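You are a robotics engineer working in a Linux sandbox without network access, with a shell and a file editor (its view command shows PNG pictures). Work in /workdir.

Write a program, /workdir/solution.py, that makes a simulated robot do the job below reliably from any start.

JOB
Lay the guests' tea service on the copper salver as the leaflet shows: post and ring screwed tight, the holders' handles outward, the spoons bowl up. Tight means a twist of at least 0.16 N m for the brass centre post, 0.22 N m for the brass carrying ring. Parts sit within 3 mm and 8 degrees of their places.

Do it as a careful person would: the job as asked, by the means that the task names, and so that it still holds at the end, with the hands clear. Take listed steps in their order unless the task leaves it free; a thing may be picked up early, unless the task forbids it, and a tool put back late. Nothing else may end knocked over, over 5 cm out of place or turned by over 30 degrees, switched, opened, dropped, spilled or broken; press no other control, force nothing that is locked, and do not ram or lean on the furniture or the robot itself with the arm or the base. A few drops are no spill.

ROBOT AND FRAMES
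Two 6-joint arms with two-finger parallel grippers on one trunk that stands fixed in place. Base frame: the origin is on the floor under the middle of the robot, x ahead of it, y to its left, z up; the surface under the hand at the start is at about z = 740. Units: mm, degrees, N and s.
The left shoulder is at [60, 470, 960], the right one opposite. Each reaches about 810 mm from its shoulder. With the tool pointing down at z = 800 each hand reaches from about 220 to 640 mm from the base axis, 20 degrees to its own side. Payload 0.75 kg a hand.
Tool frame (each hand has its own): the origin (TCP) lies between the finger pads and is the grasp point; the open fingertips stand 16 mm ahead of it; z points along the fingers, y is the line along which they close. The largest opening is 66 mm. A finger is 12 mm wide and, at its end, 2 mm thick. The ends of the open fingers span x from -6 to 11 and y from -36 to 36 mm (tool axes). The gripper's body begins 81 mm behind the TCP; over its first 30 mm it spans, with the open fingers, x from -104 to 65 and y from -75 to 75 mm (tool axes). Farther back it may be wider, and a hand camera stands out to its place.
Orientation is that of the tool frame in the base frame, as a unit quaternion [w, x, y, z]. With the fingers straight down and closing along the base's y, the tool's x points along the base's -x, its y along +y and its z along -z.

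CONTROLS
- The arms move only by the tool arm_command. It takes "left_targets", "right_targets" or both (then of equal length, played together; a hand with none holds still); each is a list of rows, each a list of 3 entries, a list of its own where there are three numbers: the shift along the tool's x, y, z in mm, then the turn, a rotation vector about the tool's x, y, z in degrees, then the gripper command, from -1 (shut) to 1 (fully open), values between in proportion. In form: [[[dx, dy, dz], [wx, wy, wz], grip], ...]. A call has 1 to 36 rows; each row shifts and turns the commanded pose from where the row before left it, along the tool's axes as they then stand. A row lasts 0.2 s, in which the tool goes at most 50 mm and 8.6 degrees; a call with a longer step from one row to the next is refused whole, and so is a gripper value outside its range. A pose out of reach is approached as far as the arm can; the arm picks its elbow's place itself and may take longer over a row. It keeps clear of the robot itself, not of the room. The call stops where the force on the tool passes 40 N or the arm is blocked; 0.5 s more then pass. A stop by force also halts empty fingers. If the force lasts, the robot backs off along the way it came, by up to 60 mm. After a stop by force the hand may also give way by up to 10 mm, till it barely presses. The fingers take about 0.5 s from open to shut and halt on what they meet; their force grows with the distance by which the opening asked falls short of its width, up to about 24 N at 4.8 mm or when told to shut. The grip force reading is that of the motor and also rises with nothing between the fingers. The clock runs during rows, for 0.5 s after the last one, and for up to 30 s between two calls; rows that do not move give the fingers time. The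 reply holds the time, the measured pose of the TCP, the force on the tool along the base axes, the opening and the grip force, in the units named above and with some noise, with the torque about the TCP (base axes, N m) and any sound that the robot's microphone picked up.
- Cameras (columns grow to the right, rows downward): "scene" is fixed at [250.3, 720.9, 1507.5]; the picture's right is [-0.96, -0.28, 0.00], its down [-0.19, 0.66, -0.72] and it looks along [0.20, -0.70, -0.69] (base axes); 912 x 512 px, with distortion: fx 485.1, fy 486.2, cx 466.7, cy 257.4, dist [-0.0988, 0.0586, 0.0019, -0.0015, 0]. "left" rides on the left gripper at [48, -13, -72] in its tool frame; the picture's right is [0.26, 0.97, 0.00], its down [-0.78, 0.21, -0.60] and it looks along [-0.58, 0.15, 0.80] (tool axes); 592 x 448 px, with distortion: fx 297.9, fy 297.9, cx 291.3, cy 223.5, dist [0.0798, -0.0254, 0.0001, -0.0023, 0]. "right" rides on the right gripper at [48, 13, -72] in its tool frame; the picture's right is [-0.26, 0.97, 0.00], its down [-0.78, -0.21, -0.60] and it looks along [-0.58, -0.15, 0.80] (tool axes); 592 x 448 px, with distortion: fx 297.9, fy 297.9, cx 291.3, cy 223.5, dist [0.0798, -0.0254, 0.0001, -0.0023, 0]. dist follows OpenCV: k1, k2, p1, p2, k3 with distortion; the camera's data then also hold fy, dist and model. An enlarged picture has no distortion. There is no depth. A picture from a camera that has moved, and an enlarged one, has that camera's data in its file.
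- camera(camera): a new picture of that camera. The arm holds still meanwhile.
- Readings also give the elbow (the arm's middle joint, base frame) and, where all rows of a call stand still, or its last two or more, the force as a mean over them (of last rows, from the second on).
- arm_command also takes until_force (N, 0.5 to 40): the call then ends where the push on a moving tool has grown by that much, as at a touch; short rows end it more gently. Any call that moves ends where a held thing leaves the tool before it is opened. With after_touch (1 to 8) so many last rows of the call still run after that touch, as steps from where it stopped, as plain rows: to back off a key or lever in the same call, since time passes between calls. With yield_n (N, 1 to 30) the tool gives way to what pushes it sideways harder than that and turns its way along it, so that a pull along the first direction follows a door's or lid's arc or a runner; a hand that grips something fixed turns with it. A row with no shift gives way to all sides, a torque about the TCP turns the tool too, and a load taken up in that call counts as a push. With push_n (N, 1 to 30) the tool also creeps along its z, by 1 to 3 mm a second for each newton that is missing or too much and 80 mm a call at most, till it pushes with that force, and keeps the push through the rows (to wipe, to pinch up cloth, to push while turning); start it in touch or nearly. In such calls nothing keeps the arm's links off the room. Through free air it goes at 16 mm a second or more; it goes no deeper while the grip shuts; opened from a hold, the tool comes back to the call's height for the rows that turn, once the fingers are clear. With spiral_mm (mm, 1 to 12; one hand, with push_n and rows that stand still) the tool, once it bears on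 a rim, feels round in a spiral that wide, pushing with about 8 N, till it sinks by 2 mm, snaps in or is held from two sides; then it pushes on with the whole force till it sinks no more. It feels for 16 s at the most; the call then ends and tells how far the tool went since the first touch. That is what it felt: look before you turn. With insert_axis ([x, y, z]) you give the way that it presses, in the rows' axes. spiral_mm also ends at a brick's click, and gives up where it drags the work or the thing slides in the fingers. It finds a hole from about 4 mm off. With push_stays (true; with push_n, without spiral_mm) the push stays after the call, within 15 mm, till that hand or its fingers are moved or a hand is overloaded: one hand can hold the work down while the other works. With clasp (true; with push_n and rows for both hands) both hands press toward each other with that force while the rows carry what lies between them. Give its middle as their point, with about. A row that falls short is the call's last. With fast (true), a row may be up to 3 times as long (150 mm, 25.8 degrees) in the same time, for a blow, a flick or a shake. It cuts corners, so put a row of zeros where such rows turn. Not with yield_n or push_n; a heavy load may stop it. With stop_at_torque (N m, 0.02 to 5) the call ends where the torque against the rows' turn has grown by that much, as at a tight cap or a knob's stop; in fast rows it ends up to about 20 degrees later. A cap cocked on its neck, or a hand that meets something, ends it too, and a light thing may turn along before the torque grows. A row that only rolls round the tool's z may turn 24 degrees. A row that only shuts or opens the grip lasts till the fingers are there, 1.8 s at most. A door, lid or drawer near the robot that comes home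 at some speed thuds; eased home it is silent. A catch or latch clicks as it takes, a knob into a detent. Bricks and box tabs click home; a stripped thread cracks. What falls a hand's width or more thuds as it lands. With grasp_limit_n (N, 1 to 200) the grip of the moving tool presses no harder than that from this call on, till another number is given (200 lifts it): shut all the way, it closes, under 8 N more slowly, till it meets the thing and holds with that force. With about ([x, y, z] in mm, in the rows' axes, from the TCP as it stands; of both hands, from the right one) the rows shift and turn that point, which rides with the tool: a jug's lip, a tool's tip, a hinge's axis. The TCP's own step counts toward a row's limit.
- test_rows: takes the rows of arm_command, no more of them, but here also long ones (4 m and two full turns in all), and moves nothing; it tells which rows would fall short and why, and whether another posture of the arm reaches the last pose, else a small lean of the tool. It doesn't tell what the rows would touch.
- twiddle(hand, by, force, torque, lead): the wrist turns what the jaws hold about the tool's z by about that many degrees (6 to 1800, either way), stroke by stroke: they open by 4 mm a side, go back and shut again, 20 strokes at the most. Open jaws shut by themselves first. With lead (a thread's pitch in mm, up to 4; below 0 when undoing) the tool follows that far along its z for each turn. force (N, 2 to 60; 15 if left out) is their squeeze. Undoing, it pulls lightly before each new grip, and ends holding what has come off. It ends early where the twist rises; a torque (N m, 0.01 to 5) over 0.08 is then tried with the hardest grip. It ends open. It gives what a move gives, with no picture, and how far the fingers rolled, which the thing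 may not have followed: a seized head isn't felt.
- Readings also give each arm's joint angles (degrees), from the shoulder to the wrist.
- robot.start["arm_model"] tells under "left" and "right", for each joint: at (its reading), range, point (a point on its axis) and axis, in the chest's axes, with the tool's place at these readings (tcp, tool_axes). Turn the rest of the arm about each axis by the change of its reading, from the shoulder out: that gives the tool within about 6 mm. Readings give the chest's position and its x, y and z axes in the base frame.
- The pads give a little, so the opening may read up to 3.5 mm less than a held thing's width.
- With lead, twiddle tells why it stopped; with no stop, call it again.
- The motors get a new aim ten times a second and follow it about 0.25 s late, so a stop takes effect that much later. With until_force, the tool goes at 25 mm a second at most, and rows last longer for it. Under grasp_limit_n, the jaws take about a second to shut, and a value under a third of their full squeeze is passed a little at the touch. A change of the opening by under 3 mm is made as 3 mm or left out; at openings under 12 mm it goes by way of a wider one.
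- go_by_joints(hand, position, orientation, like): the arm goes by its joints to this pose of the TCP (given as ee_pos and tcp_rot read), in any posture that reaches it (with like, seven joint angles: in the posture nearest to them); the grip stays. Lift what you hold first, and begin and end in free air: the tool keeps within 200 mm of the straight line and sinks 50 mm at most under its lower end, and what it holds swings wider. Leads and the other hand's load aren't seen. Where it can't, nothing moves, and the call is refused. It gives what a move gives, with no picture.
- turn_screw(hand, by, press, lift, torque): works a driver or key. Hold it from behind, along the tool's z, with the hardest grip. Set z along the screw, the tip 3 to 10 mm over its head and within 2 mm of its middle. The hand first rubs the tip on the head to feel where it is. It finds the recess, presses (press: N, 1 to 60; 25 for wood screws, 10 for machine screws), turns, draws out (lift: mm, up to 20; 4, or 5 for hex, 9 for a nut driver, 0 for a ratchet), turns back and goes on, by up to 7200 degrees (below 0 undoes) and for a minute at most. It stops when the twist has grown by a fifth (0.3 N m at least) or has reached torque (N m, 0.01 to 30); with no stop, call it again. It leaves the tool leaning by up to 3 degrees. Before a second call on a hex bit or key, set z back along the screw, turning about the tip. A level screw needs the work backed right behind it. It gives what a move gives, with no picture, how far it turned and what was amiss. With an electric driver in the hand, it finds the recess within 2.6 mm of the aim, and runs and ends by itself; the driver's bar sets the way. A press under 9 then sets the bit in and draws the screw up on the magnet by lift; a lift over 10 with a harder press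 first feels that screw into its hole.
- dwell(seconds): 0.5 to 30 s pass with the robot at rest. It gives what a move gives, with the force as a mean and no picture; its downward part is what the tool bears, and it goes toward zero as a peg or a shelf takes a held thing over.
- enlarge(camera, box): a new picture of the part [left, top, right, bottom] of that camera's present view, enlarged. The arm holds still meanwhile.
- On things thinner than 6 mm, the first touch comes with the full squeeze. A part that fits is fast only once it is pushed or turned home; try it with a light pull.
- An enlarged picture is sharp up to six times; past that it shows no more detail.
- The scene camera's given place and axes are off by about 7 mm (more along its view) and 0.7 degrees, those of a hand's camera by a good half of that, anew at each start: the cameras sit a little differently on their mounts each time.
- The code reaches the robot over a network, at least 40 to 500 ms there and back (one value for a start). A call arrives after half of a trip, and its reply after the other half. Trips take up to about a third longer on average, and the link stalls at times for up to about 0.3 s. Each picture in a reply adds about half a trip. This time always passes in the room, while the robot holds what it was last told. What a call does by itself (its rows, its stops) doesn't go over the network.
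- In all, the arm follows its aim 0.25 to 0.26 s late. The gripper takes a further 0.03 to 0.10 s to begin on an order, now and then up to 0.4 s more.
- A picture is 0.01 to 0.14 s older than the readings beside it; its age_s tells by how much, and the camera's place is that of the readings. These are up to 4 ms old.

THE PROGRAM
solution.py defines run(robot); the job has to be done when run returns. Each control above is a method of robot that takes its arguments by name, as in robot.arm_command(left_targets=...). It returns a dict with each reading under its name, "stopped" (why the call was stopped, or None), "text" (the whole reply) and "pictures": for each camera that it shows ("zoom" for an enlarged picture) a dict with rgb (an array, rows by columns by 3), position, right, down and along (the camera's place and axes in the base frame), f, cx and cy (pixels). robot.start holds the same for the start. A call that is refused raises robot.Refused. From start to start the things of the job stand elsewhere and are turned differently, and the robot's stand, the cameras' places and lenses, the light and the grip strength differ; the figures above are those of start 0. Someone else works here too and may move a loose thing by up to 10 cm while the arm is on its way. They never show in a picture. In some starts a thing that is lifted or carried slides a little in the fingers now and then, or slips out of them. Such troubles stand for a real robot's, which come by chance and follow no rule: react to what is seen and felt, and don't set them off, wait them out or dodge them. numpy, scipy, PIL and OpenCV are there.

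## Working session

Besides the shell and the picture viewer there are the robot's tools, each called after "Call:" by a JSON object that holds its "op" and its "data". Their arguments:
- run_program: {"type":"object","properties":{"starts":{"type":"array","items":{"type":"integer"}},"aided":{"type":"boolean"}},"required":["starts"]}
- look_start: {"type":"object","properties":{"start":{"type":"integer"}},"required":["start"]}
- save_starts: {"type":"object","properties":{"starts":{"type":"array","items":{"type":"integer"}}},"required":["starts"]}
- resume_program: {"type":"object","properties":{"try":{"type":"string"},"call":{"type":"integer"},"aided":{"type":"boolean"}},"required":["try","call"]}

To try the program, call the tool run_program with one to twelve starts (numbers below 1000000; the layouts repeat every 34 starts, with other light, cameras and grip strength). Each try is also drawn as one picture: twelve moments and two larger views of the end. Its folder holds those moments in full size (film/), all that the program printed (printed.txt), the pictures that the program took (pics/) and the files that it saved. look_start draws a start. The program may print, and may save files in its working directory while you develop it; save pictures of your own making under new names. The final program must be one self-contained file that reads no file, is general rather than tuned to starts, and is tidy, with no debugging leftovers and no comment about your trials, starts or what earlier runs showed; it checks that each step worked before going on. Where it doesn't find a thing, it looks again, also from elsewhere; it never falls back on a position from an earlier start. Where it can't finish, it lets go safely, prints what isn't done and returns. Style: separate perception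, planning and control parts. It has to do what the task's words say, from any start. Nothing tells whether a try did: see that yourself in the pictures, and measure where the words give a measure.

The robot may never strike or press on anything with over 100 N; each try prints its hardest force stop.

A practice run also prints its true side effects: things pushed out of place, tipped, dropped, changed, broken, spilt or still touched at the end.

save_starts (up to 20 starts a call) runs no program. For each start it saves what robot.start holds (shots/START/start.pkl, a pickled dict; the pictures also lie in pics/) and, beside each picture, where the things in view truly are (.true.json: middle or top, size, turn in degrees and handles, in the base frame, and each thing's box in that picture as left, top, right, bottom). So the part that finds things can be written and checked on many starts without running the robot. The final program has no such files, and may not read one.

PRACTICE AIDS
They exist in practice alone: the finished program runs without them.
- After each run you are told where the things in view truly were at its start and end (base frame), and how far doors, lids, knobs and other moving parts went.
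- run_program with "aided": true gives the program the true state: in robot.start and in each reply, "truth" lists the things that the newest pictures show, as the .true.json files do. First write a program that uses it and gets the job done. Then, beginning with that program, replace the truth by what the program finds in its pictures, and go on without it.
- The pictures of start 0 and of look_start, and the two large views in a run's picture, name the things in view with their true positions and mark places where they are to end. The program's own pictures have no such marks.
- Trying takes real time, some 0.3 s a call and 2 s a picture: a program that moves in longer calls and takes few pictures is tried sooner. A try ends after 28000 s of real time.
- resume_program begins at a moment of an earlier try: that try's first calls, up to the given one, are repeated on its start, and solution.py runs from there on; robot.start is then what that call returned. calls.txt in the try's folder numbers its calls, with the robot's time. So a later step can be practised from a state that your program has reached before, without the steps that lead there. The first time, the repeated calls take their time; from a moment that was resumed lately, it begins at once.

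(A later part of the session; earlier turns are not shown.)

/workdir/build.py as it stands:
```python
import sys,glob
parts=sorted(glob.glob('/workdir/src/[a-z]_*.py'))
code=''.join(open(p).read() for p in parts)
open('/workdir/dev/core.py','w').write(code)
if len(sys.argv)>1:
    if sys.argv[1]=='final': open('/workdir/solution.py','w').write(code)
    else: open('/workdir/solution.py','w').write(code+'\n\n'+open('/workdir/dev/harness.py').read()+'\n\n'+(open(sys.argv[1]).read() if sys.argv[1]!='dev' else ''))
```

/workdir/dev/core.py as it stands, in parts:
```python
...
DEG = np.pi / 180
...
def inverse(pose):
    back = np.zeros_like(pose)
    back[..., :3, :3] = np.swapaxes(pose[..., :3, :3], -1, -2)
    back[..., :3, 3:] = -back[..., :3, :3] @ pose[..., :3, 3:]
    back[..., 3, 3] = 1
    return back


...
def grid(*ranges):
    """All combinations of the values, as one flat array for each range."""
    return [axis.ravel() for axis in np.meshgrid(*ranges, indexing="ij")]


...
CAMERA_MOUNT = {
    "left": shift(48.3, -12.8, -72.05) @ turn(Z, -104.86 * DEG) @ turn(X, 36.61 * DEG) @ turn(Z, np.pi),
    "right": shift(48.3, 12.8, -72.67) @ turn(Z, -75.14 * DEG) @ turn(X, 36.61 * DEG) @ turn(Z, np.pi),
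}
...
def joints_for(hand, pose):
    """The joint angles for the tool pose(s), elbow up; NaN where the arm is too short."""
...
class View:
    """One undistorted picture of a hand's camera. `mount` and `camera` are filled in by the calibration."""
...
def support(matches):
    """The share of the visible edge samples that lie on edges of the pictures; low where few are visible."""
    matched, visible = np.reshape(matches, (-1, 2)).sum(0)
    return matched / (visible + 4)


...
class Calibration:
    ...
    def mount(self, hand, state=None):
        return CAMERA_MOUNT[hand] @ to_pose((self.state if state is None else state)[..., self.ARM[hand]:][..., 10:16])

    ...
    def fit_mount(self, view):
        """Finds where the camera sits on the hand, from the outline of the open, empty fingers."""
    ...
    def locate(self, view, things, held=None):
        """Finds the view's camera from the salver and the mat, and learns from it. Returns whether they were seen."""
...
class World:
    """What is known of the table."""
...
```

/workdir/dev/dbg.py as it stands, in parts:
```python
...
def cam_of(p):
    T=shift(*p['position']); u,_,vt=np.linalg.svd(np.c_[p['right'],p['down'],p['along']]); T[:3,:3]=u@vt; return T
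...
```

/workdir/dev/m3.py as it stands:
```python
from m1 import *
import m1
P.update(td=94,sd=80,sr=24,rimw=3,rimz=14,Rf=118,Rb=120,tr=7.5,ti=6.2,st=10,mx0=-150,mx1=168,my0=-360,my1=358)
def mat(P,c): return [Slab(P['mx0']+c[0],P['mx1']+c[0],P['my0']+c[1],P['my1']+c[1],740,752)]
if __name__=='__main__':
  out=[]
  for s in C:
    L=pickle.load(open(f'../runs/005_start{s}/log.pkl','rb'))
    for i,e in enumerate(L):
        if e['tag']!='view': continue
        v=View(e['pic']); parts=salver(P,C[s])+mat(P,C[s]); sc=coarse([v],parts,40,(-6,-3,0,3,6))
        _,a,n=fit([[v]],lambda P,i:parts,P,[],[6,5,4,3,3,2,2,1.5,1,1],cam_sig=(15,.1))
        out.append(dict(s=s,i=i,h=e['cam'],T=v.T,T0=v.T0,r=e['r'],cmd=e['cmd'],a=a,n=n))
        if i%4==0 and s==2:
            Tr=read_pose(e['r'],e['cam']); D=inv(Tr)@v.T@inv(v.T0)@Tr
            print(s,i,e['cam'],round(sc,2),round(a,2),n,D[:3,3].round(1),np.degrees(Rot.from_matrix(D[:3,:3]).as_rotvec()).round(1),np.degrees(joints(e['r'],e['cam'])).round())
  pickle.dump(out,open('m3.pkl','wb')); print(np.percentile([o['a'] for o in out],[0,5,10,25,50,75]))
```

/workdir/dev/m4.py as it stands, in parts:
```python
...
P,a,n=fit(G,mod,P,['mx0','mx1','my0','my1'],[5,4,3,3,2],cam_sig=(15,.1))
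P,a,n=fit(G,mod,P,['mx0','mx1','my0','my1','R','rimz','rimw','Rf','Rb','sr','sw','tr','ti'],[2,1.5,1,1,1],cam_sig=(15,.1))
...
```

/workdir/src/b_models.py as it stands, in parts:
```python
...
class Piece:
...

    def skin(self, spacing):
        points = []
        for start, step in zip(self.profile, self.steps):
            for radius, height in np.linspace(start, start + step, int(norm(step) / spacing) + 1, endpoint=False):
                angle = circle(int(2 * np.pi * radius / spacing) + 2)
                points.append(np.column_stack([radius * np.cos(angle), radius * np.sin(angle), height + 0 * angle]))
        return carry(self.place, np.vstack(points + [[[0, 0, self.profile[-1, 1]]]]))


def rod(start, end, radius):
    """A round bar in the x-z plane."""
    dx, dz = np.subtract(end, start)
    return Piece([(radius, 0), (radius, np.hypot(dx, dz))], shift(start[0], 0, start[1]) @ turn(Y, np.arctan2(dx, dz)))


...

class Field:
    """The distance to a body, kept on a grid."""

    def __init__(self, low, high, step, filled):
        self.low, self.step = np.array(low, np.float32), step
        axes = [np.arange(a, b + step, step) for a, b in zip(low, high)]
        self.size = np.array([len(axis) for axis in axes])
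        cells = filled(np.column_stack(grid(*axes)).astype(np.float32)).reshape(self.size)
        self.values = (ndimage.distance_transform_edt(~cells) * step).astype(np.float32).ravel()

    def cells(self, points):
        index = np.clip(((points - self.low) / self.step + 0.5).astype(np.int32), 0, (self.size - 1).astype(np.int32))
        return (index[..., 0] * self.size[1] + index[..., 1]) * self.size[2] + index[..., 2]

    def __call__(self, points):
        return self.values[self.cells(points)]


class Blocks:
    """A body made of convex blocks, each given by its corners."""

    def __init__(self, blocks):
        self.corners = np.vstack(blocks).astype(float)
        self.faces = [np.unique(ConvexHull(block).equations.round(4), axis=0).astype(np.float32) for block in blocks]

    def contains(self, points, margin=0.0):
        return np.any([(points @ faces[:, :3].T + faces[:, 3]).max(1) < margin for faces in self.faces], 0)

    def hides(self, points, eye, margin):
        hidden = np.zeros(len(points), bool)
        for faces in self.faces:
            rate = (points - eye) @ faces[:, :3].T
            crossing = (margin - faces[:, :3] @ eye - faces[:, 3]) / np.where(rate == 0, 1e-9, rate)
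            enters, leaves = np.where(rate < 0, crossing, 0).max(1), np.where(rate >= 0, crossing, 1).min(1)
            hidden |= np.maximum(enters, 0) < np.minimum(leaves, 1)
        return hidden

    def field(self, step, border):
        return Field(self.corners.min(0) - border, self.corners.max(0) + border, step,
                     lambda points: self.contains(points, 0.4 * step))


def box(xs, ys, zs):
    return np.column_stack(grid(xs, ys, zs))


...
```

```bash
cd /workdir && cat dev/t1.py dev/dbg.py dev/rig.py solution.py lay.py montage.py; ls runs runs/005_start2 v | head -80
```

```text
from dbg import *
s=int(sys.argv[1]); L=pickle.load(open(f'../runs/005_start{s}/log.pkl','rb')); w=World(); V=[]
for i in [12,15,27,30,45,48,51,57,72]:
    e=L[i]; h=e['cam']; v=View(h,e['pic'],joints_for(h,cam_of(e['pic'])@inverse(CAMERA_MOUNT[h])),e['r'][h+'_finger_gap']); t=time.time()
    m=w.calibration.fit_mount(v) if i in(12,48) else None
    ok=w.calibration.locate(v,[]); print(i,h,m,ok,w.calibration.state[32:],w.calibration.mount(h)[:3,3],round(time.time()-t,2)); v.rgb=e['pic']['rgb']
    if ok: V.append(v)
t=time.time(); spots=busy_spots(w,V,(-215,-480),(330,620)); spots=spots[norm(spots[:,:2]-w.calibration.salver()[:2,3])>135]; print(len(spots),time.time()-t)
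import core; r0=core.refine
def ref(*a,**k):
    p,m=r0(*a,**k); print('    cand',a[2].name,p[:3,3].round(),round(tilt_of(p)/DEG),round(support(m),2),m[:,0].sum().round(),len(m)); return p,m
core.refine=ref
for st in w.calibration.mat()@STANDS:
    p,m=fit_spoon(w,V,st); print('spoon',carry(p,[0,0,52.]),tilt_of(p)/DEG,yaw_of(p)/DEG,support(m)); w.things.append(Thing(SPOON,p))
for kind,lean in ((HOLDER,0),(DISH,0),(LID,0),(GLASS,0),(POST,0),(RING,0),(RING,99),(GLASS,86)):
    t=time.time(); detect(w,V,kind,lean,spots); print(kind.name,lean,round(time.time()-t,1))
for t in w.things: print(t.kind.name,t.pose[:3,3],round(tilt_of(t.pose)/DEG),round(yaw_of(t.pose)/DEG))
montage([overlay(v,v.rgb,world_items(w),1.3) for v in V],'../v/m.png',3)
import sys,pickle,json,time
sys.path.insert(0,'/workdir'); from montage import montage
from core import *
np.set_printoptions(suppress=True,linewidth=200,precision=2)
def cam_of(p):
    T=shift(*p['position']); u,_,vt=np.linalg.svd(np.c_[p['right'],p['down'],p['along']]); T[:3,:3]=u@vt; return T
def overlay(view,rgb,items,k=2,others=()):
    im=cv2.resize(np.ascontiguousarray(rgb[...,::-1]),None,fx=k,fy=k,interpolation=cv2.INTER_CUBIC); b=inverse(view.camera)
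    for shape,pose,col in items:
        s=view.visible_edges(shape,b@pose,[(a,b@c) for a,c,_ in items if c is not pose],4/k*1.5)
        for p in view.project(carry(b@pose,s[:,:3])): cv2.circle(im,tuple((((p+.5)*k-.5)*16).astype(int).tolist()),11,col,-1,cv2.LINE_AA,4)
    return im
def world_items(w): return [(SALVER,w.calibration.salver(),(255,0,255)),(MAT,w.calibration.mat(),(255,0,255))]+[(t.kind.shape,t.pose,(0,255,0)) for t in w.things]
import numpy as np, pickle, cv2
from kin import *
class Rig:
    def __init__(s,robot):
        s.robot=robot; s.r=robot.start; s.cmd={h:read_pose(s.r,h) for h in SIDE}; s.grip={h:1. for h in SIDE}; s.log=[]; s.n=0
    def send(s,h,Ts,grip=None,**kw):
        if grip is not None: s.grip[h]=grip
        rows=[]
        for T in Ts:
            D=inv(s.cmd[h])@T; s.cmd[h]=T
            rows.append([D[:3,3].tolist(),np.degrees(Rot.from_matrix(D[:3,:3]).as_rotvec()).tolist(),s.grip[h]])
        for i in range(0,len(rows),36):
            s.r=s.robot.arm_command(**{h+'_targets':rows[i:i+36]},**kw)
            if s.r['stopped']: print('STOP',s.r['stopped'])
        return s.r
    def line(s,h,T,step=45,turn=8,**kw):
        A=s.cmd[h]; w=Rot.from_matrix(A[:3,:3].T@T[:3,:3]).as_rotvec()
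        n=int(max(1,np.ceil(np.linalg.norm(T[:3,3]-A[:3,3])/step),np.ceil(np.degrees(np.linalg.norm(w))/turn)))
        return s.send(h,[pose(A[:3,:3]@rot(w*t),A[:3,3]*(1-t)+T[:3,3]*t) for t in np.arange(1,n+1)/n],**kw)
    def jmove(s,h,T,**kw):
        a=ik(h,s.cmd[h]); b=ik(h,T)
        if b is None: print('unreachable',T[:3,3]); return None
        for n in range(1,200):
            Ts=[fk(h,a+(b-a)*t) for t in np.arange(0,n+1)/n]
            Ds=[inv(A)@B for A,B in zip(Ts,Ts[1:])]
            if max(np.linalg.norm(D[:3,3]) for D in Ds)<45 and max(Rot.from_matrix(D[:3,:3]).magnitude() for D in Ds)<np.radians(8): break
        return s.send(h,Ts[1:],**kw)
    def snap(s,cam,box=None,tag=''):
        if box is None: p=s.robot.camera(camera=cam)['pictures'][cam]
        else: p=s.robot.enlarge(camera=cam,box=[int(b) for b in box])['pictures']['zoom']
        s.n+=1
        s.log.append(dict(cam=cam,pic=p,r={k:v for k,v in s.r.items() if k not in('pictures','text')},cmd=dict(s.cmd),tag=tag,box=box))
        return p
    def save(s): pickle.dump(s.log,open('log.pkl','wb'))
    def show(s,h,t=''):
        r=s.r; e=inv(s.cmd[h])@read_pose(r,h); qc=ik(h,s.cmd[h])
        print(t,round(r['time_s'],1),r[h+'_ee_pos'],'err',np.round(read_pose(r,h)[:3,3]-s.cmd[h][:3,3],1),'dq',None if qc is None else np.round(np.degrees(joints(r,h)-qc),2),'F',r[h+'_wrist_force'],r[h+'_torque'],'gap',r[h+'_finger_gap'],r[h+'_grasp_force'],r['stopped'] or '')
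    def anchor(s,h,T=None):
        T=s.cmd[h] if T is None else T
        s.r=s.robot.go_by_joints(hand=h,position=T[:3,3].tolist(),orientation=np.roll(Rot.from_matrix(T[:3,:3]).as_quat(),1).tolist(),like=s.r[h+'_joint angles']); s.cmd[h]=T
import sys; sys.path.insert(0,'/workdir/dev')
from rig import *
from edges import View
CAL,MOUNT,SC=pickle.load(open('/workdir/dev/cal2.pkl','rb'))
def run(robot):
    sys.stdout=open('out.txt','w'); np.set_printoptions(suppress=True,linewidth=200,precision=2)
    g=Rig(robot)
    def true(h): return fk(h,ik(h,read_pose(g.r,h))+CAL[h][0])
    def goto(h,T):
        q=ik(h,T)
        if q is None or abs(q[4])>2.15 or abs(q[5])>3: print('skip',q); return False
        g.jmove(h,fk(h,q-CAL[h][0]-np.radians([0,1.2,.4,0,.2,0]))); return True
    def zoom(cam,C,f,c,P,w,tag):
        Y=(inv(C)@[*P,1])[:3]; u=f*Y[:2]/Y[2]+c; k=w*f/Y[2]; W,H=(912,512) if cam=='scene' else (592,448)
        g.snap(cam,[max(0,u[0]-k),max(0,u[1]-k),min(W,u[0]+k),min(H,u[1]+k)],tag); g.log[-1].update(C=C,true={h:true(h) for h in SIDE},P=P)
    sc=robot.start['pictures']['scene']; sf,scc=sc['f'],np.array([sc['cx'],sc['cy']])
    g.anchor('left',tool('left',[330,300,1050])); g.anchor('right',tool('right',[250,-680,1050]))
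    P=np.array([380,150,930.]); d=P+[0,0,80]-SC[:3,3]; d/=np.linalg.norm(d); z=np.array([0,0,-1.])+d*d[2]; z/=np.linalg.norm(z)
    for a in (0,90,180,270):
        T=pose(np.c_[d,np.cross(z,d),z]@rz(np.radians(a)),P)
        if goto('left',T):
            for grip in (1,-1):
                g.send('left',[g.cmd['left']]*2,grip=grip); zoom('scene',SC,sf,scc,P-z*95,135,f'grip{a}'); zoom('scene',SC,sf,scc,P-z*35,65,f'tip{a}')
                g.snap('left',[0,0,592,448],'fingers')
    g.send('left',[g.cmd['left']]*2,grip=1)
    def side(h,P,az,el,dist,w,tag):
        P=np.array(P,float); al=rz(np.radians(az))@[np.cos(np.radians(el)),0,-np.sin(np.radians(el))]
        T=tool(h,P,90-el-25,0,az-10*SIDE[h]*-1); T[:3,3]=P-al*dist-T[:3,:3]@MOUNT[h][:3,3]
        up=T.copy(); up[2,3]=max(T[2,3],980)
        if not goto(h,up): return
        if goto(h,T):
            C=true(h)@CAL[h][1]; zoom(h,C,297.9,np.array([291.3,223.5]),P,w,tag); g.snap(h,[0,0,592,448],'full'); g.log[-1].update(C=C)
        goto(h,up)
    side('left',[266,315,774],-50,35,260,50,'holder')
    side('left',[524,315,774],-20,25,300,50,'holder')
    side('left',[524,435,795],10,20,300,60,'glass')
    side('left',[226,560,765],60,65,220,70,'lying')
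    goto('left',tool('left',[330,560,1050]))
    side('right',[524,-198,770],60,12,260,40,'lid')
    side('right',[356,-266,761],70,12,230,40,'lid')
    side('right',[454,-85,810],75,15,330,75,'post')
    side('right',[378,-85,778],20,25,200,40,'ring')
    side('right',[378,-85,778],70,20,300,40,'ring')
    side('right',[527,-141,804],80,15,300,65,'spoon')
    side('right',[527,-141,804],20,15,280,65,'spoon')
    side('right',[253,-77,769],95,20,300,50,'dish')
    g.save(); sys.stdout.flush()
import pickle,json,numpy as np
def truth(i):
    seen={}
    for c in ['scene','left','right']:
        for t in json.load(open(f'shots/{i}/pics/000_{c}.true.json'))['things']:
            seen[(t['name'],tuple(t['centre']))]=t
    return [seen[k] for k in sorted(seen)]
if __name__=='__main__':
  for i in range(40):
    T=truth(i); s=pickle.load(open(f'shots/{i}/start.pkl','rb'))
    sv=[t for t in T if 'salver' in t['name']][0]
    c=np.array(sv['centre'])
    o=f"{i}: salver {sv['centre'][:2]} {sv['yaw']} cam {s['pictures']['scene']['position'].round()} L{np.round(s['left_ee_pos'])} R{np.round(s['right_ee_pos'])} n={len(T)}\n    "
    for t in T:
        d=(np.array(t['centre'])-c).astype(int)
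        n=t['name'].split()[-1]
        if n=='salver': continue
        if n=='spoon' and d[0]==142 and t['tilt']<6: continue
        if n=='glass' and d[1]==315 and t['yaw']==-90: continue
        if n=='holder' and d[1]==207 and t['yaw']==90: continue
        if n=='lid' and d[1]==-318 and t['yaw']==-90: continue
        o+=f"{n}({t['centre'][0]:.0f},{t['centre'][1]:.0f},{t['centre'][2]:.0f} y{t['yaw']:.0f}"+(f" T{t['tilt']}" if t['tilt'] else '')+") "
    print(o)
import sys,cv2,numpy as np
def montage(files,out,cols=2,scale=1.0):
    ims=[cv2.imread(f) if isinstance(f,str) else f for f in files]
    h=max(i.shape[0] for i in ims); w=max(i.shape[1] for i in ims)
    rows=(len(ims)+cols-1)//cols
    M=np.zeros((rows*h,cols*w,3),np.uint8)
    for k,i in enumerate(ims):
        M[(k//cols)*h:(k//cols)*h+i.shape[0],(k%cols)*w:(k%cols)*w+i.shape[1]]=i
    if scale!=1: M=cv2.resize(M,None,fx=scale,fy=scale,interpolation=cv2.INTER_AREA if scale<1 else cv2.INTER_CUBIC)
    cv2.imwrite(out,M)
if __name__=='__main__':
    montage(sys.argv[4:],sys.argv[1],int(sys.argv[2]),float(sys.argv[3]))
runs:
003_start2
004_start2
005_start16
005_start2
005_start5
006_start2
007_start2
008_start2

runs/005_start2:
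calls.txt
film
film.png
log.pkl
pics
printed.txt
solution.py

v:
m.png
m2.png
```

View /workdir/v/m.png

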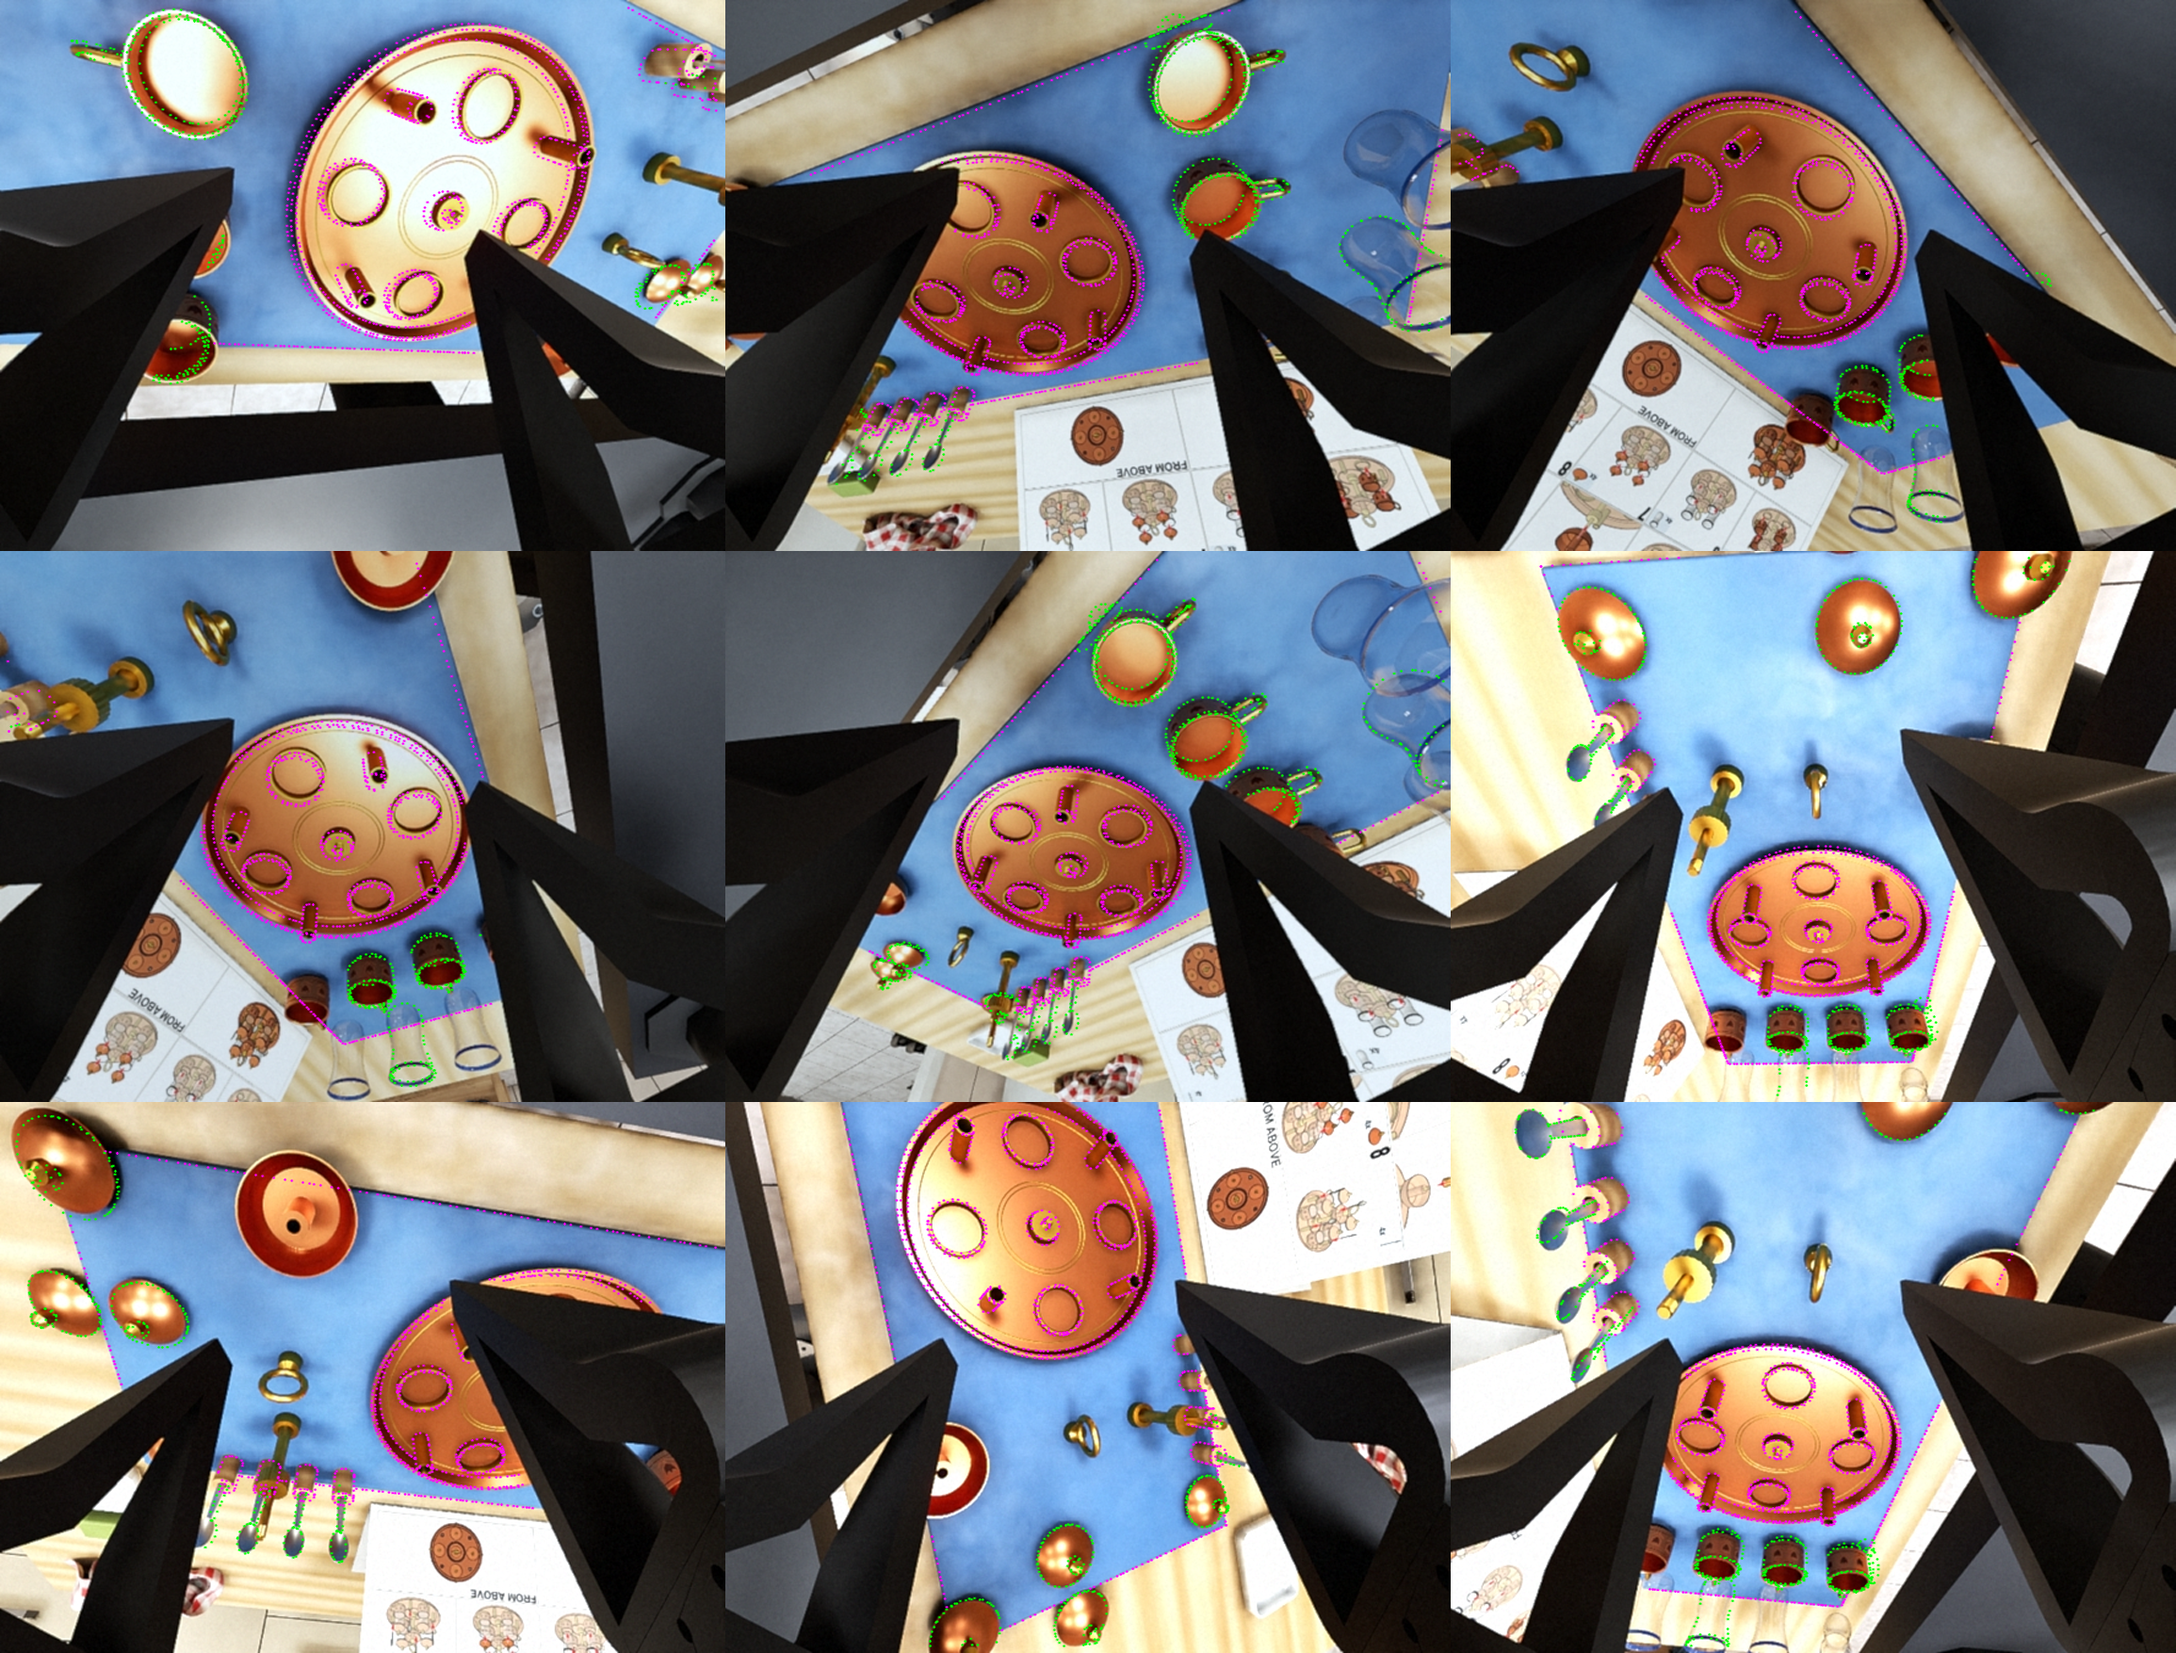

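View /workdir/start0/pics/000_scene.png

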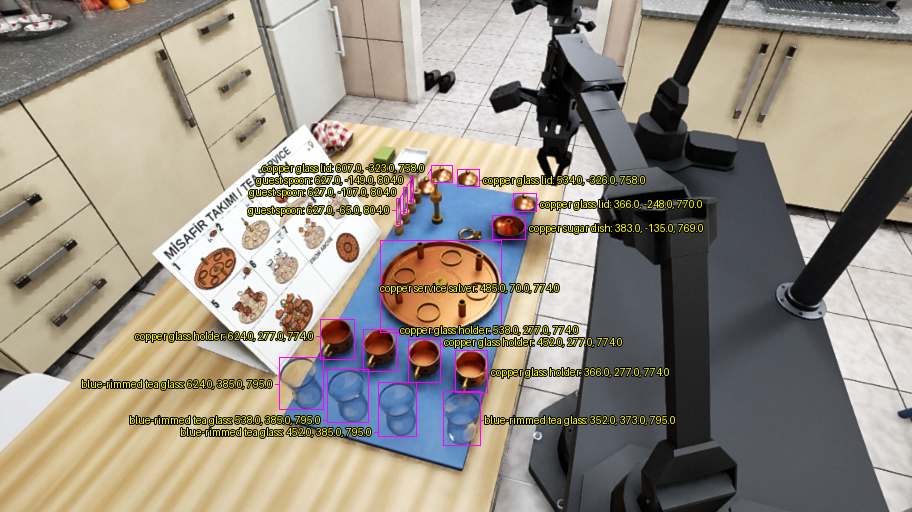

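```bash
cd /workdir && python3 build.py && cd dev && cat > t2.py <<'E'
from dbg import *
import core
s=int(sys.argv[1]); L=pickle.load(open(f'../runs/005_start{s}/log.pkl','rb')); w=World(); V=[]
f0=core.fit
def f(*a):
    r=f0(*a); print('     fit',round(support(r[2]),2),r[2].round().tolist(),'chi',round((r[0]-a[3])@a[4]@(r[0]-a[3]),1)); return r
core.fit=f
for i in [12,15,27,30,45,48,51,57,72]:
    e=L[i]; h=e['cam']; v=View(h,e['pic'],joints_for(h,cam_of(e['pic'])@inverse(CAMERA_MOUNT[h])),e['r'][h+'_finger_gap']); t=time.time()
    m=w.calibration.fit_mount(v) if i in(12,48) else None
    ok=w.calibration.locate(v,[]); print(i,h,m,ok,w.calibration.state[32:],w.calibration.mount(h)[:3,3],round(time.time()-t,2),e['box'],v.focal,v.centre,v.size,(v.joints/DEG).round()); v.rgb=e['pic']['rgb']
E
python3 t2.py 2; cat m4.py; python3 - <<'E'
import pickle
m=pickle.load(open('m4.pkl','rb')); print(type(m), len(m)); 
E
```

```text
     fit 0.86 [[115.0, 130.0]] chi 1.8
     fit 0.59 [[333.0, 607.0], [87.0, 106.0]] chi 2.4
     fit 0.59 [[338.0, 607.0], [87.0, 106.0]] chi 2.4
     fit 0.58 [[332.0, 606.0], [86.0, 107.0]] chi 2.4
12 left True True [385.27 110.76   0.03   0.1   -0.02  -0.  ] [ 50.67 -13.75 -75.55] 0.78 [0, 0, 592, 448] 310.0 [289.8 224.6] [592 450] [-27.   6. 108.  -6.  51. 155.]
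     fit 0.76 [[354.0, 464.0], [158.0, 205.0]] chi 3.2
     fit 0.76 [[355.0, 464.0], [158.0, 205.0]] chi 3.2
     fit 0.76 [[353.0, 464.0], [158.0, 205.0]] chi 3.2
15 left None True [380.42 114.62  -0.     0.07  -0.04  -0.  ] [ 50.84 -13.72 -75.42] 0.38 [0, 0, 592, 448] 310.0 [289.8 224.6] [592 450] [-47.  -9. 117.  -0.  72. -14.]
     fit 0.81 [[456.0, 555.0], [96.0, 121.0]] chi 1.7
     fit 0.81 [[455.0, 555.0], [96.0, 121.0]] chi 1.7
     fit 0.82 [[459.0, 555.0], [96.0, 121.0]] chi 1.6
27 left None True [380.98 114.5   -0.     0.02  -0.04  -0.  ] [ 50.84 -13.71 -75.42] 0.39 [0, 0, 592, 448] 310.0 [289.8 224.6] [592 450] [ -68.    5.  103.    7.   60. -100.]
     fit 0.76 [[410.0, 551.0], [99.0, 115.0]] chi 1.4
30 left None True [380.28 113.13  -0.01   0.02  -0.02  -0.  ] [ 50.83 -13.69 -75.42] 0.05 [0, 0, 592, 448] 310.0 [289.8 224.6] [592 450] [ -64.   50.   27.   -0.  103. -117.]
     fit 0.7 [[374.0, 523.0], [119.0, 179.0]] chi 1.2
45 left None True [380.6  113.48  -0.01   0.01  -0.1   -0.  ] [ 50.8  -13.76 -75.41] 0.05 [0, 0, 592, 448] 310.0 [289.8 224.6] [592 450] [-41. -21. 125.  -0.  75.  18.]
     fit 0.93 [[125.0, 130.0]] chi 8.3
     fit 0.74 [[336.0, 461.0], [143.0, 179.0]] chi 1.8
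     fit 0.74 [[336.0, 461.0], [143.0, 179.0]] chi 1.8
     fit 0.75 [[339.0, 461.0], [144.0, 179.0]] chi 1.8
48 right True True [384.67 117.1    0.     0.01  -0.06  -0.  ] [ 53.7   18.86 -78.87] 0.64 [0, 0, 592, 448] 310.0 [289.8 224.6] [592 450] [ 42.  16.  86.  -1.  78. -63.]
     fit 0.74 [[221.0, 302.0], [151.0, 199.0]] chi 1.3
     fit 0.73 [[220.0, 302.0], [151.0, 199.0]] chi 1.3
     fit 0.73 [[221.0, 302.0], [150.0, 199.0]] chi 1.3
51 right None True [382.87 115.67  -0.    -0.    -0.01  -0.  ] [ 53.74  18.89 -78.82] 0.33 [0, 0, 592, 448] 310.0 [289.8 224.6] [592 450] [68. 23. 80. -1. 78. 42.]
     fit 0.76 [[392.0, 519.0], [131.0, 169.0]] chi 3.2
57 right None True [384.01 116.72   0.     0.03  -0.05  -0.  ] [ 53.81  18.82 -78.78] 0.05 [0, 0, 592, 448] 310.0 [289.8 224.6] [592 450] [ 69.   6. 103. -23.  30. 160.]
     fit 0.77 [[365.0, 489.0], [158.0, 188.0]] chi 0.5
72 right None True [384.21 116.92   0.     0.02  -0.09  -0.  ] [ 53.81  18.85 -78.76] 0.05 [0, 0, 592, 448] 310.0 [289.8 224.6] [592 450] [ 46.  27.  70.  -1.  83. -72.]
from m3 import *
import m3
out=pickle.load(open('m3.pkl','rb'))
Ls={s:pickle.load(open(f'../runs/005_start{s}/log.pkl','rb')) for s in C}
sel=out[::4]; G=[]
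for o in sel:
    v=View(Ls[o['s']][o['i']]['pic']); v.T=o['T']; G.append([v])
mod=lambda P,i:salver(P,C[sel[i]['s']])+m3.mat(P,C[sel[i]['s']])
P,a,n=fit(G,mod,P,['mx0','mx1','my0','my1'],[5,4,3,3,2],cam_sig=(15,.1))
P,a,n=fit(G,mod,P,['mx0','mx1','my0','my1','R','rimz','rimw','Rf','Rb','sr','sw','tr','ti'],[2,1.5,1,1,1],cam_sig=(15,.1))
print(a,n,{k:round(float(x),2) for k,x in P.items()})
montage([draw(G[i][0],mod(P,i),1.5,6) for i in (0,3,12,30)],'../v/m.png',2)
del G
for o in out:
    v=View(Ls[o['s']][o['i']]['pic']); v.T=o['T']; parts=salver(P,C[o['s']])+m3.mat(P,C[o['s']])
    _,o['a'],o['n']=fit([[v]],lambda P,i:parts,P,[],[3,2,2,1.5,1,1],cam_sig=(15,.1)); o['T']=v.T
pickle.dump(out,open('m4.pkl','wb'))
<class 'list'> 216
```

```bash
cd /workdir && python3 - <<'E'
import re
p='src/b_models.py'; s=open(p).read()
a=s.index('class Field:'); b=s.index('class Blocks:')
s=s[:a]+s[b:]
a=s.index('    def field(self, step, border):'); b=s.index('def box(xs')
s=s[:a]+'''    def skin(self, spacing):
        """Points on the surface: the corners, and those of a grid's points just inside that are moved onto it."""
        points = [self.corners]
        for faces in self.faces:
            cells = np.column_stack(grid(*(np.linspace(low - spacing / 2, high + spacing / 2, int((high - low) / 2) + 2)
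                                           for low, high in zip(self.corners.min(0), self.corners.max(0)))))
            cells = cells[np.abs((cells.astype(np.float32) @ faces[:, :3].T + faces[:, 3]).max(1)) < 1]
            points.append(cells)
        points = np.vstack(points)
        points = points[~self.contains(points, -1.2)]
        return points[np.unique(np.round(points / spacing), axis=0, return_index=True)[1]]


'''+s[b:]
open(p,'w').write(s)
E
cat runs/007_start2/printed.txt | head -5; ls runs/007_start2 runs/006_start2; sed -n 1,60p runs/007_start2/out.txt | cut -c1-200
```

```text
runs/006_start2:
calls.txt
film
film.png
out.txt
pics
printed.txt
solution.py

runs/007_start2:
D.pkl
calls.txt
film
film.png
out.txt
pics
printed.txt
solution.py
anchor 1.6 [438.4, 120.4, 932.0] err [ -1.6   0.4 -18. ] dq [-0.15  2.17 -0.32  0.2   0.65 -0.2 ] F [6.5, -6.4, -0.4] [0.08, 0.12, 0.02] gap 65.9 0.1 
dither [-0.14  1.13 -0.4   0.07  0.86  0.29] [0.15 1.06 0.53 0.06 0.01 0.06] [ -1.13   3.06 -12.66]
dither [0.02 0.12 1.04 0.3  0.14 0.21] [0.06 1.25 0.49 0.04 0.23 0.17] [ -2.29   2.81 -14.49]
dither [-0.08  1.76  0.81 -0.15  0.07  0.29] [-0.07  1.41  0.33  0.09  0.2  -0.1 ] [ -1.77   1.37 -15.24]
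dither [-0.02  0.22  0.02 -0.1   0.2  -0.01] [-0.06  1.22  0.57  0.14  0.08 -0.11] [ -2.78   2.34 -14.5 ]
dither [-0.32  1.91  0.72  0.44  0.08 -0.04] [-0.02  1.5   0.23 -0.09  0.19  0.12] [ -1.8    0.92 -15.27]
dither [ 0.04  1.8  -0.01 -0.48 -0.04  0.09] [ 0.04  1.34  0.49 -0.04  0.08  0.19] [ -1.89   2.17 -15.09]
dither [-0.15  1.2  -0.05 -0.39  0.53 -0.09] [-0.04  1.18  0.5   0.    0.26  0.1 ] [ -2.93   2.26 -13.87]
dither [-0.    0.24  0.82  0.37 -0.16 -0.15] [ 0.04  1.19  0.15  0.21  0.37 -0.24] [ -1.33   2.44 -11.58]
dither [-0.19  0.34  0.08  0.16  0.59  0.2 ] [0.05 1.18 0.17 0.13 0.38 0.06] [ -1.67   2.51 -11.8 ]
dither [-0.1   1.84  0.04 -0.51  0.8   0.56] [ 0.06  1.33  0.43 -0.14  0.19  0.11] [ -2.22   2.38 -14.73]
anchor 139.8 [414.8, -132.4, 893.4] err [-5.2 -2.4 -6.6] dq [ 0.14  0.31  0.82  0.1   0.26 -0.1 ] F [-5.4, -3.6, -0.4] [-0.08, 0.1, 0.0] gap 65.9 0.1 
 141.4 [416.8, -132.5, 893.1] err [-3.2 -2.5 -6.9] dq [ 0.04  0.41  0.72  0.1   0.06 -0.1 ] F [-3.7, -2.7, 0.1] [0.05, -0.1, -0.04] gap 0.0 26.2 
 142.6 [429.5, -150.2, 787.7] err [-0.5 -0.2 -2.3] dq [-0.06  0.51 -0.55  0.2   0.74 -0.3 ] F [-1.4, 0.4, 0.7] [-0.08, 0.11, 0.0] gap 0.0 26.3 
787.0 143.3 [428.8, -150.9, 783.5] err [-1.2 -0.9 -3.5] dq [-0.06  0.59 -0.41  0.2   0.62 -0.3 ] F [-0.6, 0.7, 2.3] [-0.11, 0.13, 0.01] gap 0.0 26.0 
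784.0 144.1 [428.9, -150.7, 781.2] err [-1.1 -0.7 -2.8] dq [-0.06  0.46 -0.36  0.2   0.49 -0.3 ] F [-0.1, 1.2, 2.3] [-0.12, 0.12, 0.03] gap 0.0 25.5 
781.0 144.9 [429.0, -150.9, 778.0] err [-1.  -0.9 -3. ] dq [-0.06  0.43 -0.3   0.2   0.57 -0.3 ] F [0.2, 1.5, 2.0] [-0.1, 0.11, -0.01] gap 0.0 26.2 
778.0 145.7 [429.0, -150.6, 775.2] err [-1.  -0.6 -2.8] dq [-0.06  0.5  -0.34  0.2   0.44 -0.3 ] F [0.3, 0.3, 2.2] [-0.11, 0.12, -0.01] gap 0.0 26.1 
775.0 146.4 [428.9, -150.8, 772.4] err [-1.1 -0.8 -2.6] dq [-0.06  0.47 -0.27  0.2   0.5  -0.3 ] F [0.5, 1.0, 1.7] [-0.12, 0.14, 0.02] gap 0.0 26.1 
772.0 147.2 [428.6, -151.3, 769.4] err [-1.4 -1.3 -2.6] dq [-0.06  0.33 -0.1   0.2   0.47 -0.3 ] F [-0.2, -0.5, 4.6] [-0.11, 0.12, 0.0] gap 0.0 26.2 
769.0 148.0 [428.7, -151.3, 769.3] err [-1.3 -1.3  0.3] dq [-0.06 -0.01 -0.12  0.2   0.73 -0.3 ] F [-1.3, -2.2, 9.9] [-0.12, 0.14, -0.04] gap 0.0 26.0 
766.0 148.7 [428.7, -151.2, 769.3] err [-1.3 -1.2  3.3] dq [-0.06 -0.36 -0.13  0.2   1.09 -0.3 ] F [-4.2, -3.2, 16.2] [-0.16, 0.2, 0.05] gap 0.0 26.0 
763.0 149.5 [428.8, -151.2, 769.2] err [-1.2 -1.2  6.2] dq [-0.06 -0.71 -0.14  0.2   1.34 -0.3 ] F [-5.6, -5.7, 21.2] [-0.18, 0.24, -0.01] gap 0.0 25.5 
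760.0 150.3 [428.9, -151.2, 769.1] err [-1.1 -1.2  9.1] dq [-0.06 -1.06 -0.04  0.2   1.7  -0.3 ] F [-7.6, -8.1, 25.3] [-0.19, 0.27, 0.03] gap 0.0 25.5 
757.0 151.0 [429.0, -151.1, 769.1] err [-1.  -1.1 12.1] dq [-0.06 -1.41 -0.04  0.2   1.95 -0.3 ] F [-11.0, -10.3, 30.6] [-0.22, 0.31, -0.01] gap 0.0 26.0 
754.0 151.8 [429.1, -151.1, 769.0] err [-0.9 -1.1 15. ] dq [-0.06 -1.76 -0.03  0.2   2.29 -0.3 ] F [-13.2, -11.8, 34.8] [-0.28, 0.36, 0.03] gap 0.0 26.1 
STOP stopped in row 1 (right hand): the force on the tool passed its limit at 42 N (the readings are from after the stop); the commanded pose is now the measured one
751.0 152.6 [432.0, -154.4, 769.4] err [ 2.  -4.4 18.4] dq [-0.56 -2.12 -0.01  0.1   2.74 -0.6 ] F [-3.3, -2.5, -0.7] [0.12, -0.16, -0.03] gap 10.0 0.0 stopped in row 1 (right hand): the force on the 
748.0 153.4 [429.0, -151.9, 769.6] err [-1.  -1.9 21.6] dq [-0.16 -2.49 -0.09  0.2   3.18 -0.6 ] F [-2.2, -1.5, 1.7] [-0.12, 0.1, 0.0] gap 0.0 0.0 
745.0 154.1 [429.2, -151.7, 769.3] err [-0.8 -1.7 24.3] dq [-0.16 -2.85 -0.06  0.2   3.41 -0.6 ] F [-6.0, -5.1, 6.3] [-0.1, 0.05, 0.0] gap 0.0 0.1 
742.0 154.9 [429.4, -151.6, 769.2] err [-0.6 -1.6 27.2] dq [-0.16 -3.22 -0.03  0.2   3.75 -0.6 ] F [-7.6, -7.6, 12.4] [-0.12, 0.12, 0.02] gap 0.0 0.1 
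up 155.9 [426.3, -154.5, 806.6] err [-3.7 -4.5  6.6] dq [-0.16 -0.44 -0.52  0.1   2.96 -0.5 ] F [0.0, 0.2, -3.2] [0.02, -0.15, 0.04] gap 0.0 0.1 
STOP stopped in row 12 (right hand): the force on the tool changed by as much as was asked; the commanded pose now lies on the row's line, as far along as the tool got
guard 159.1 [431.7, -149.4, 769.6] err [ 1.7  0.6 29.6] dq [-0.16 -3.36 -0.11  0.2   3.27 -0.5 ] F [-1.9, -1.4, 0.1] [0.05, -0.11, 0.0] gap 0.0 0.1 stopped in row 12 (right hand): the force on the too
time_s: 159.1
left_ee_pos: [429.8, 109.9, 928.7]
left_tcp_rot: [0.115, 0.372, 0.92, -0.039]
left_wrist_force: [1.7, -1.4, -0.6]
left_torque: [0.12, 0.06, 0.01]
left_finger_gap: 65.9
left_grasp_force: 0.0
left_joint angles: [44.6, 24.9, 0.0, 81.3, -1.0, 59.9, 0.9]
left_elbow: [189.0, 342.9, 1206.9]
r
still 160.1 [431.6, -149.5, 769.7] err [-0.1 -0.1  0.1] dq [ 0.02  0.07 -0.05 -0.1   0.21 -0.04] F [-1.1, -1.7, 0.2] [0.03, -0.13, -0.01] gap 0.0 0.0 
up 160.9 [427.6, -153.6, 788.8] err [ -2.4  -3.6 -11.2] dq [-0.06  1.26  0.08 -0.1   0.06 -0.2 ] F [1.3, 0.4, -3.7] [0.1, -0.08, -0.04] gap 0.0 0.0 
anchor 161.7 [427.1, -153.4, 789.2] err [ -2.9  -3.4 -10.8] dq [-0.06  1.26  0.08 -0.1   0.26 -0.2 ] F [3.5, 3.3, -0.5] [-0.15, 0.06, 0.04] gap 0.0 0.1 
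STOP stopped in row 8 (right hand): the force on the tool changed by as much as was asked; the commanded pose now lies on the row's line, as far along as the tool got
guard 163.9 [428.6, -151.8, 769.4] err [-1.4 -1.8 29.4] dq [-0.06 -3.56  0.19 -0.1   3.87 -0.2 ] F [0.3, 1.0, 3.1] [0.05, -0.08, 0.01] gap 0.0 0.1 stopped in row 8 (right hand): the force on the tool 
time_s: 163.9
left_ee_pos: [429.8, 109.9, 928.6]
left_tcp_rot: [0.115, 0.373, 0.92, -0.039]
left_wrist_force: [1.4, -0.9, 0.6]
left_torque: [0.06, 0.08, 0.0]
left_finger_gap: 65.9
left_grasp_force: 0.1
left_joint angles: [44.6, 24.9, 0.0, 81.4, -1.1, 59.9, 0.9]
left_elbow: [189.0, 342.9, 1206.9]
rig
still 164.8 [427.1, -153.0, 769.4] err [-1.5 -1.2  0. ] dq [-0.03  0.   -0.06 -0.03  0.65  0.05] F [0.1, -0.2, -0.8] [0.06, -0.06, 0.03] gap 0.0 0.1 
```

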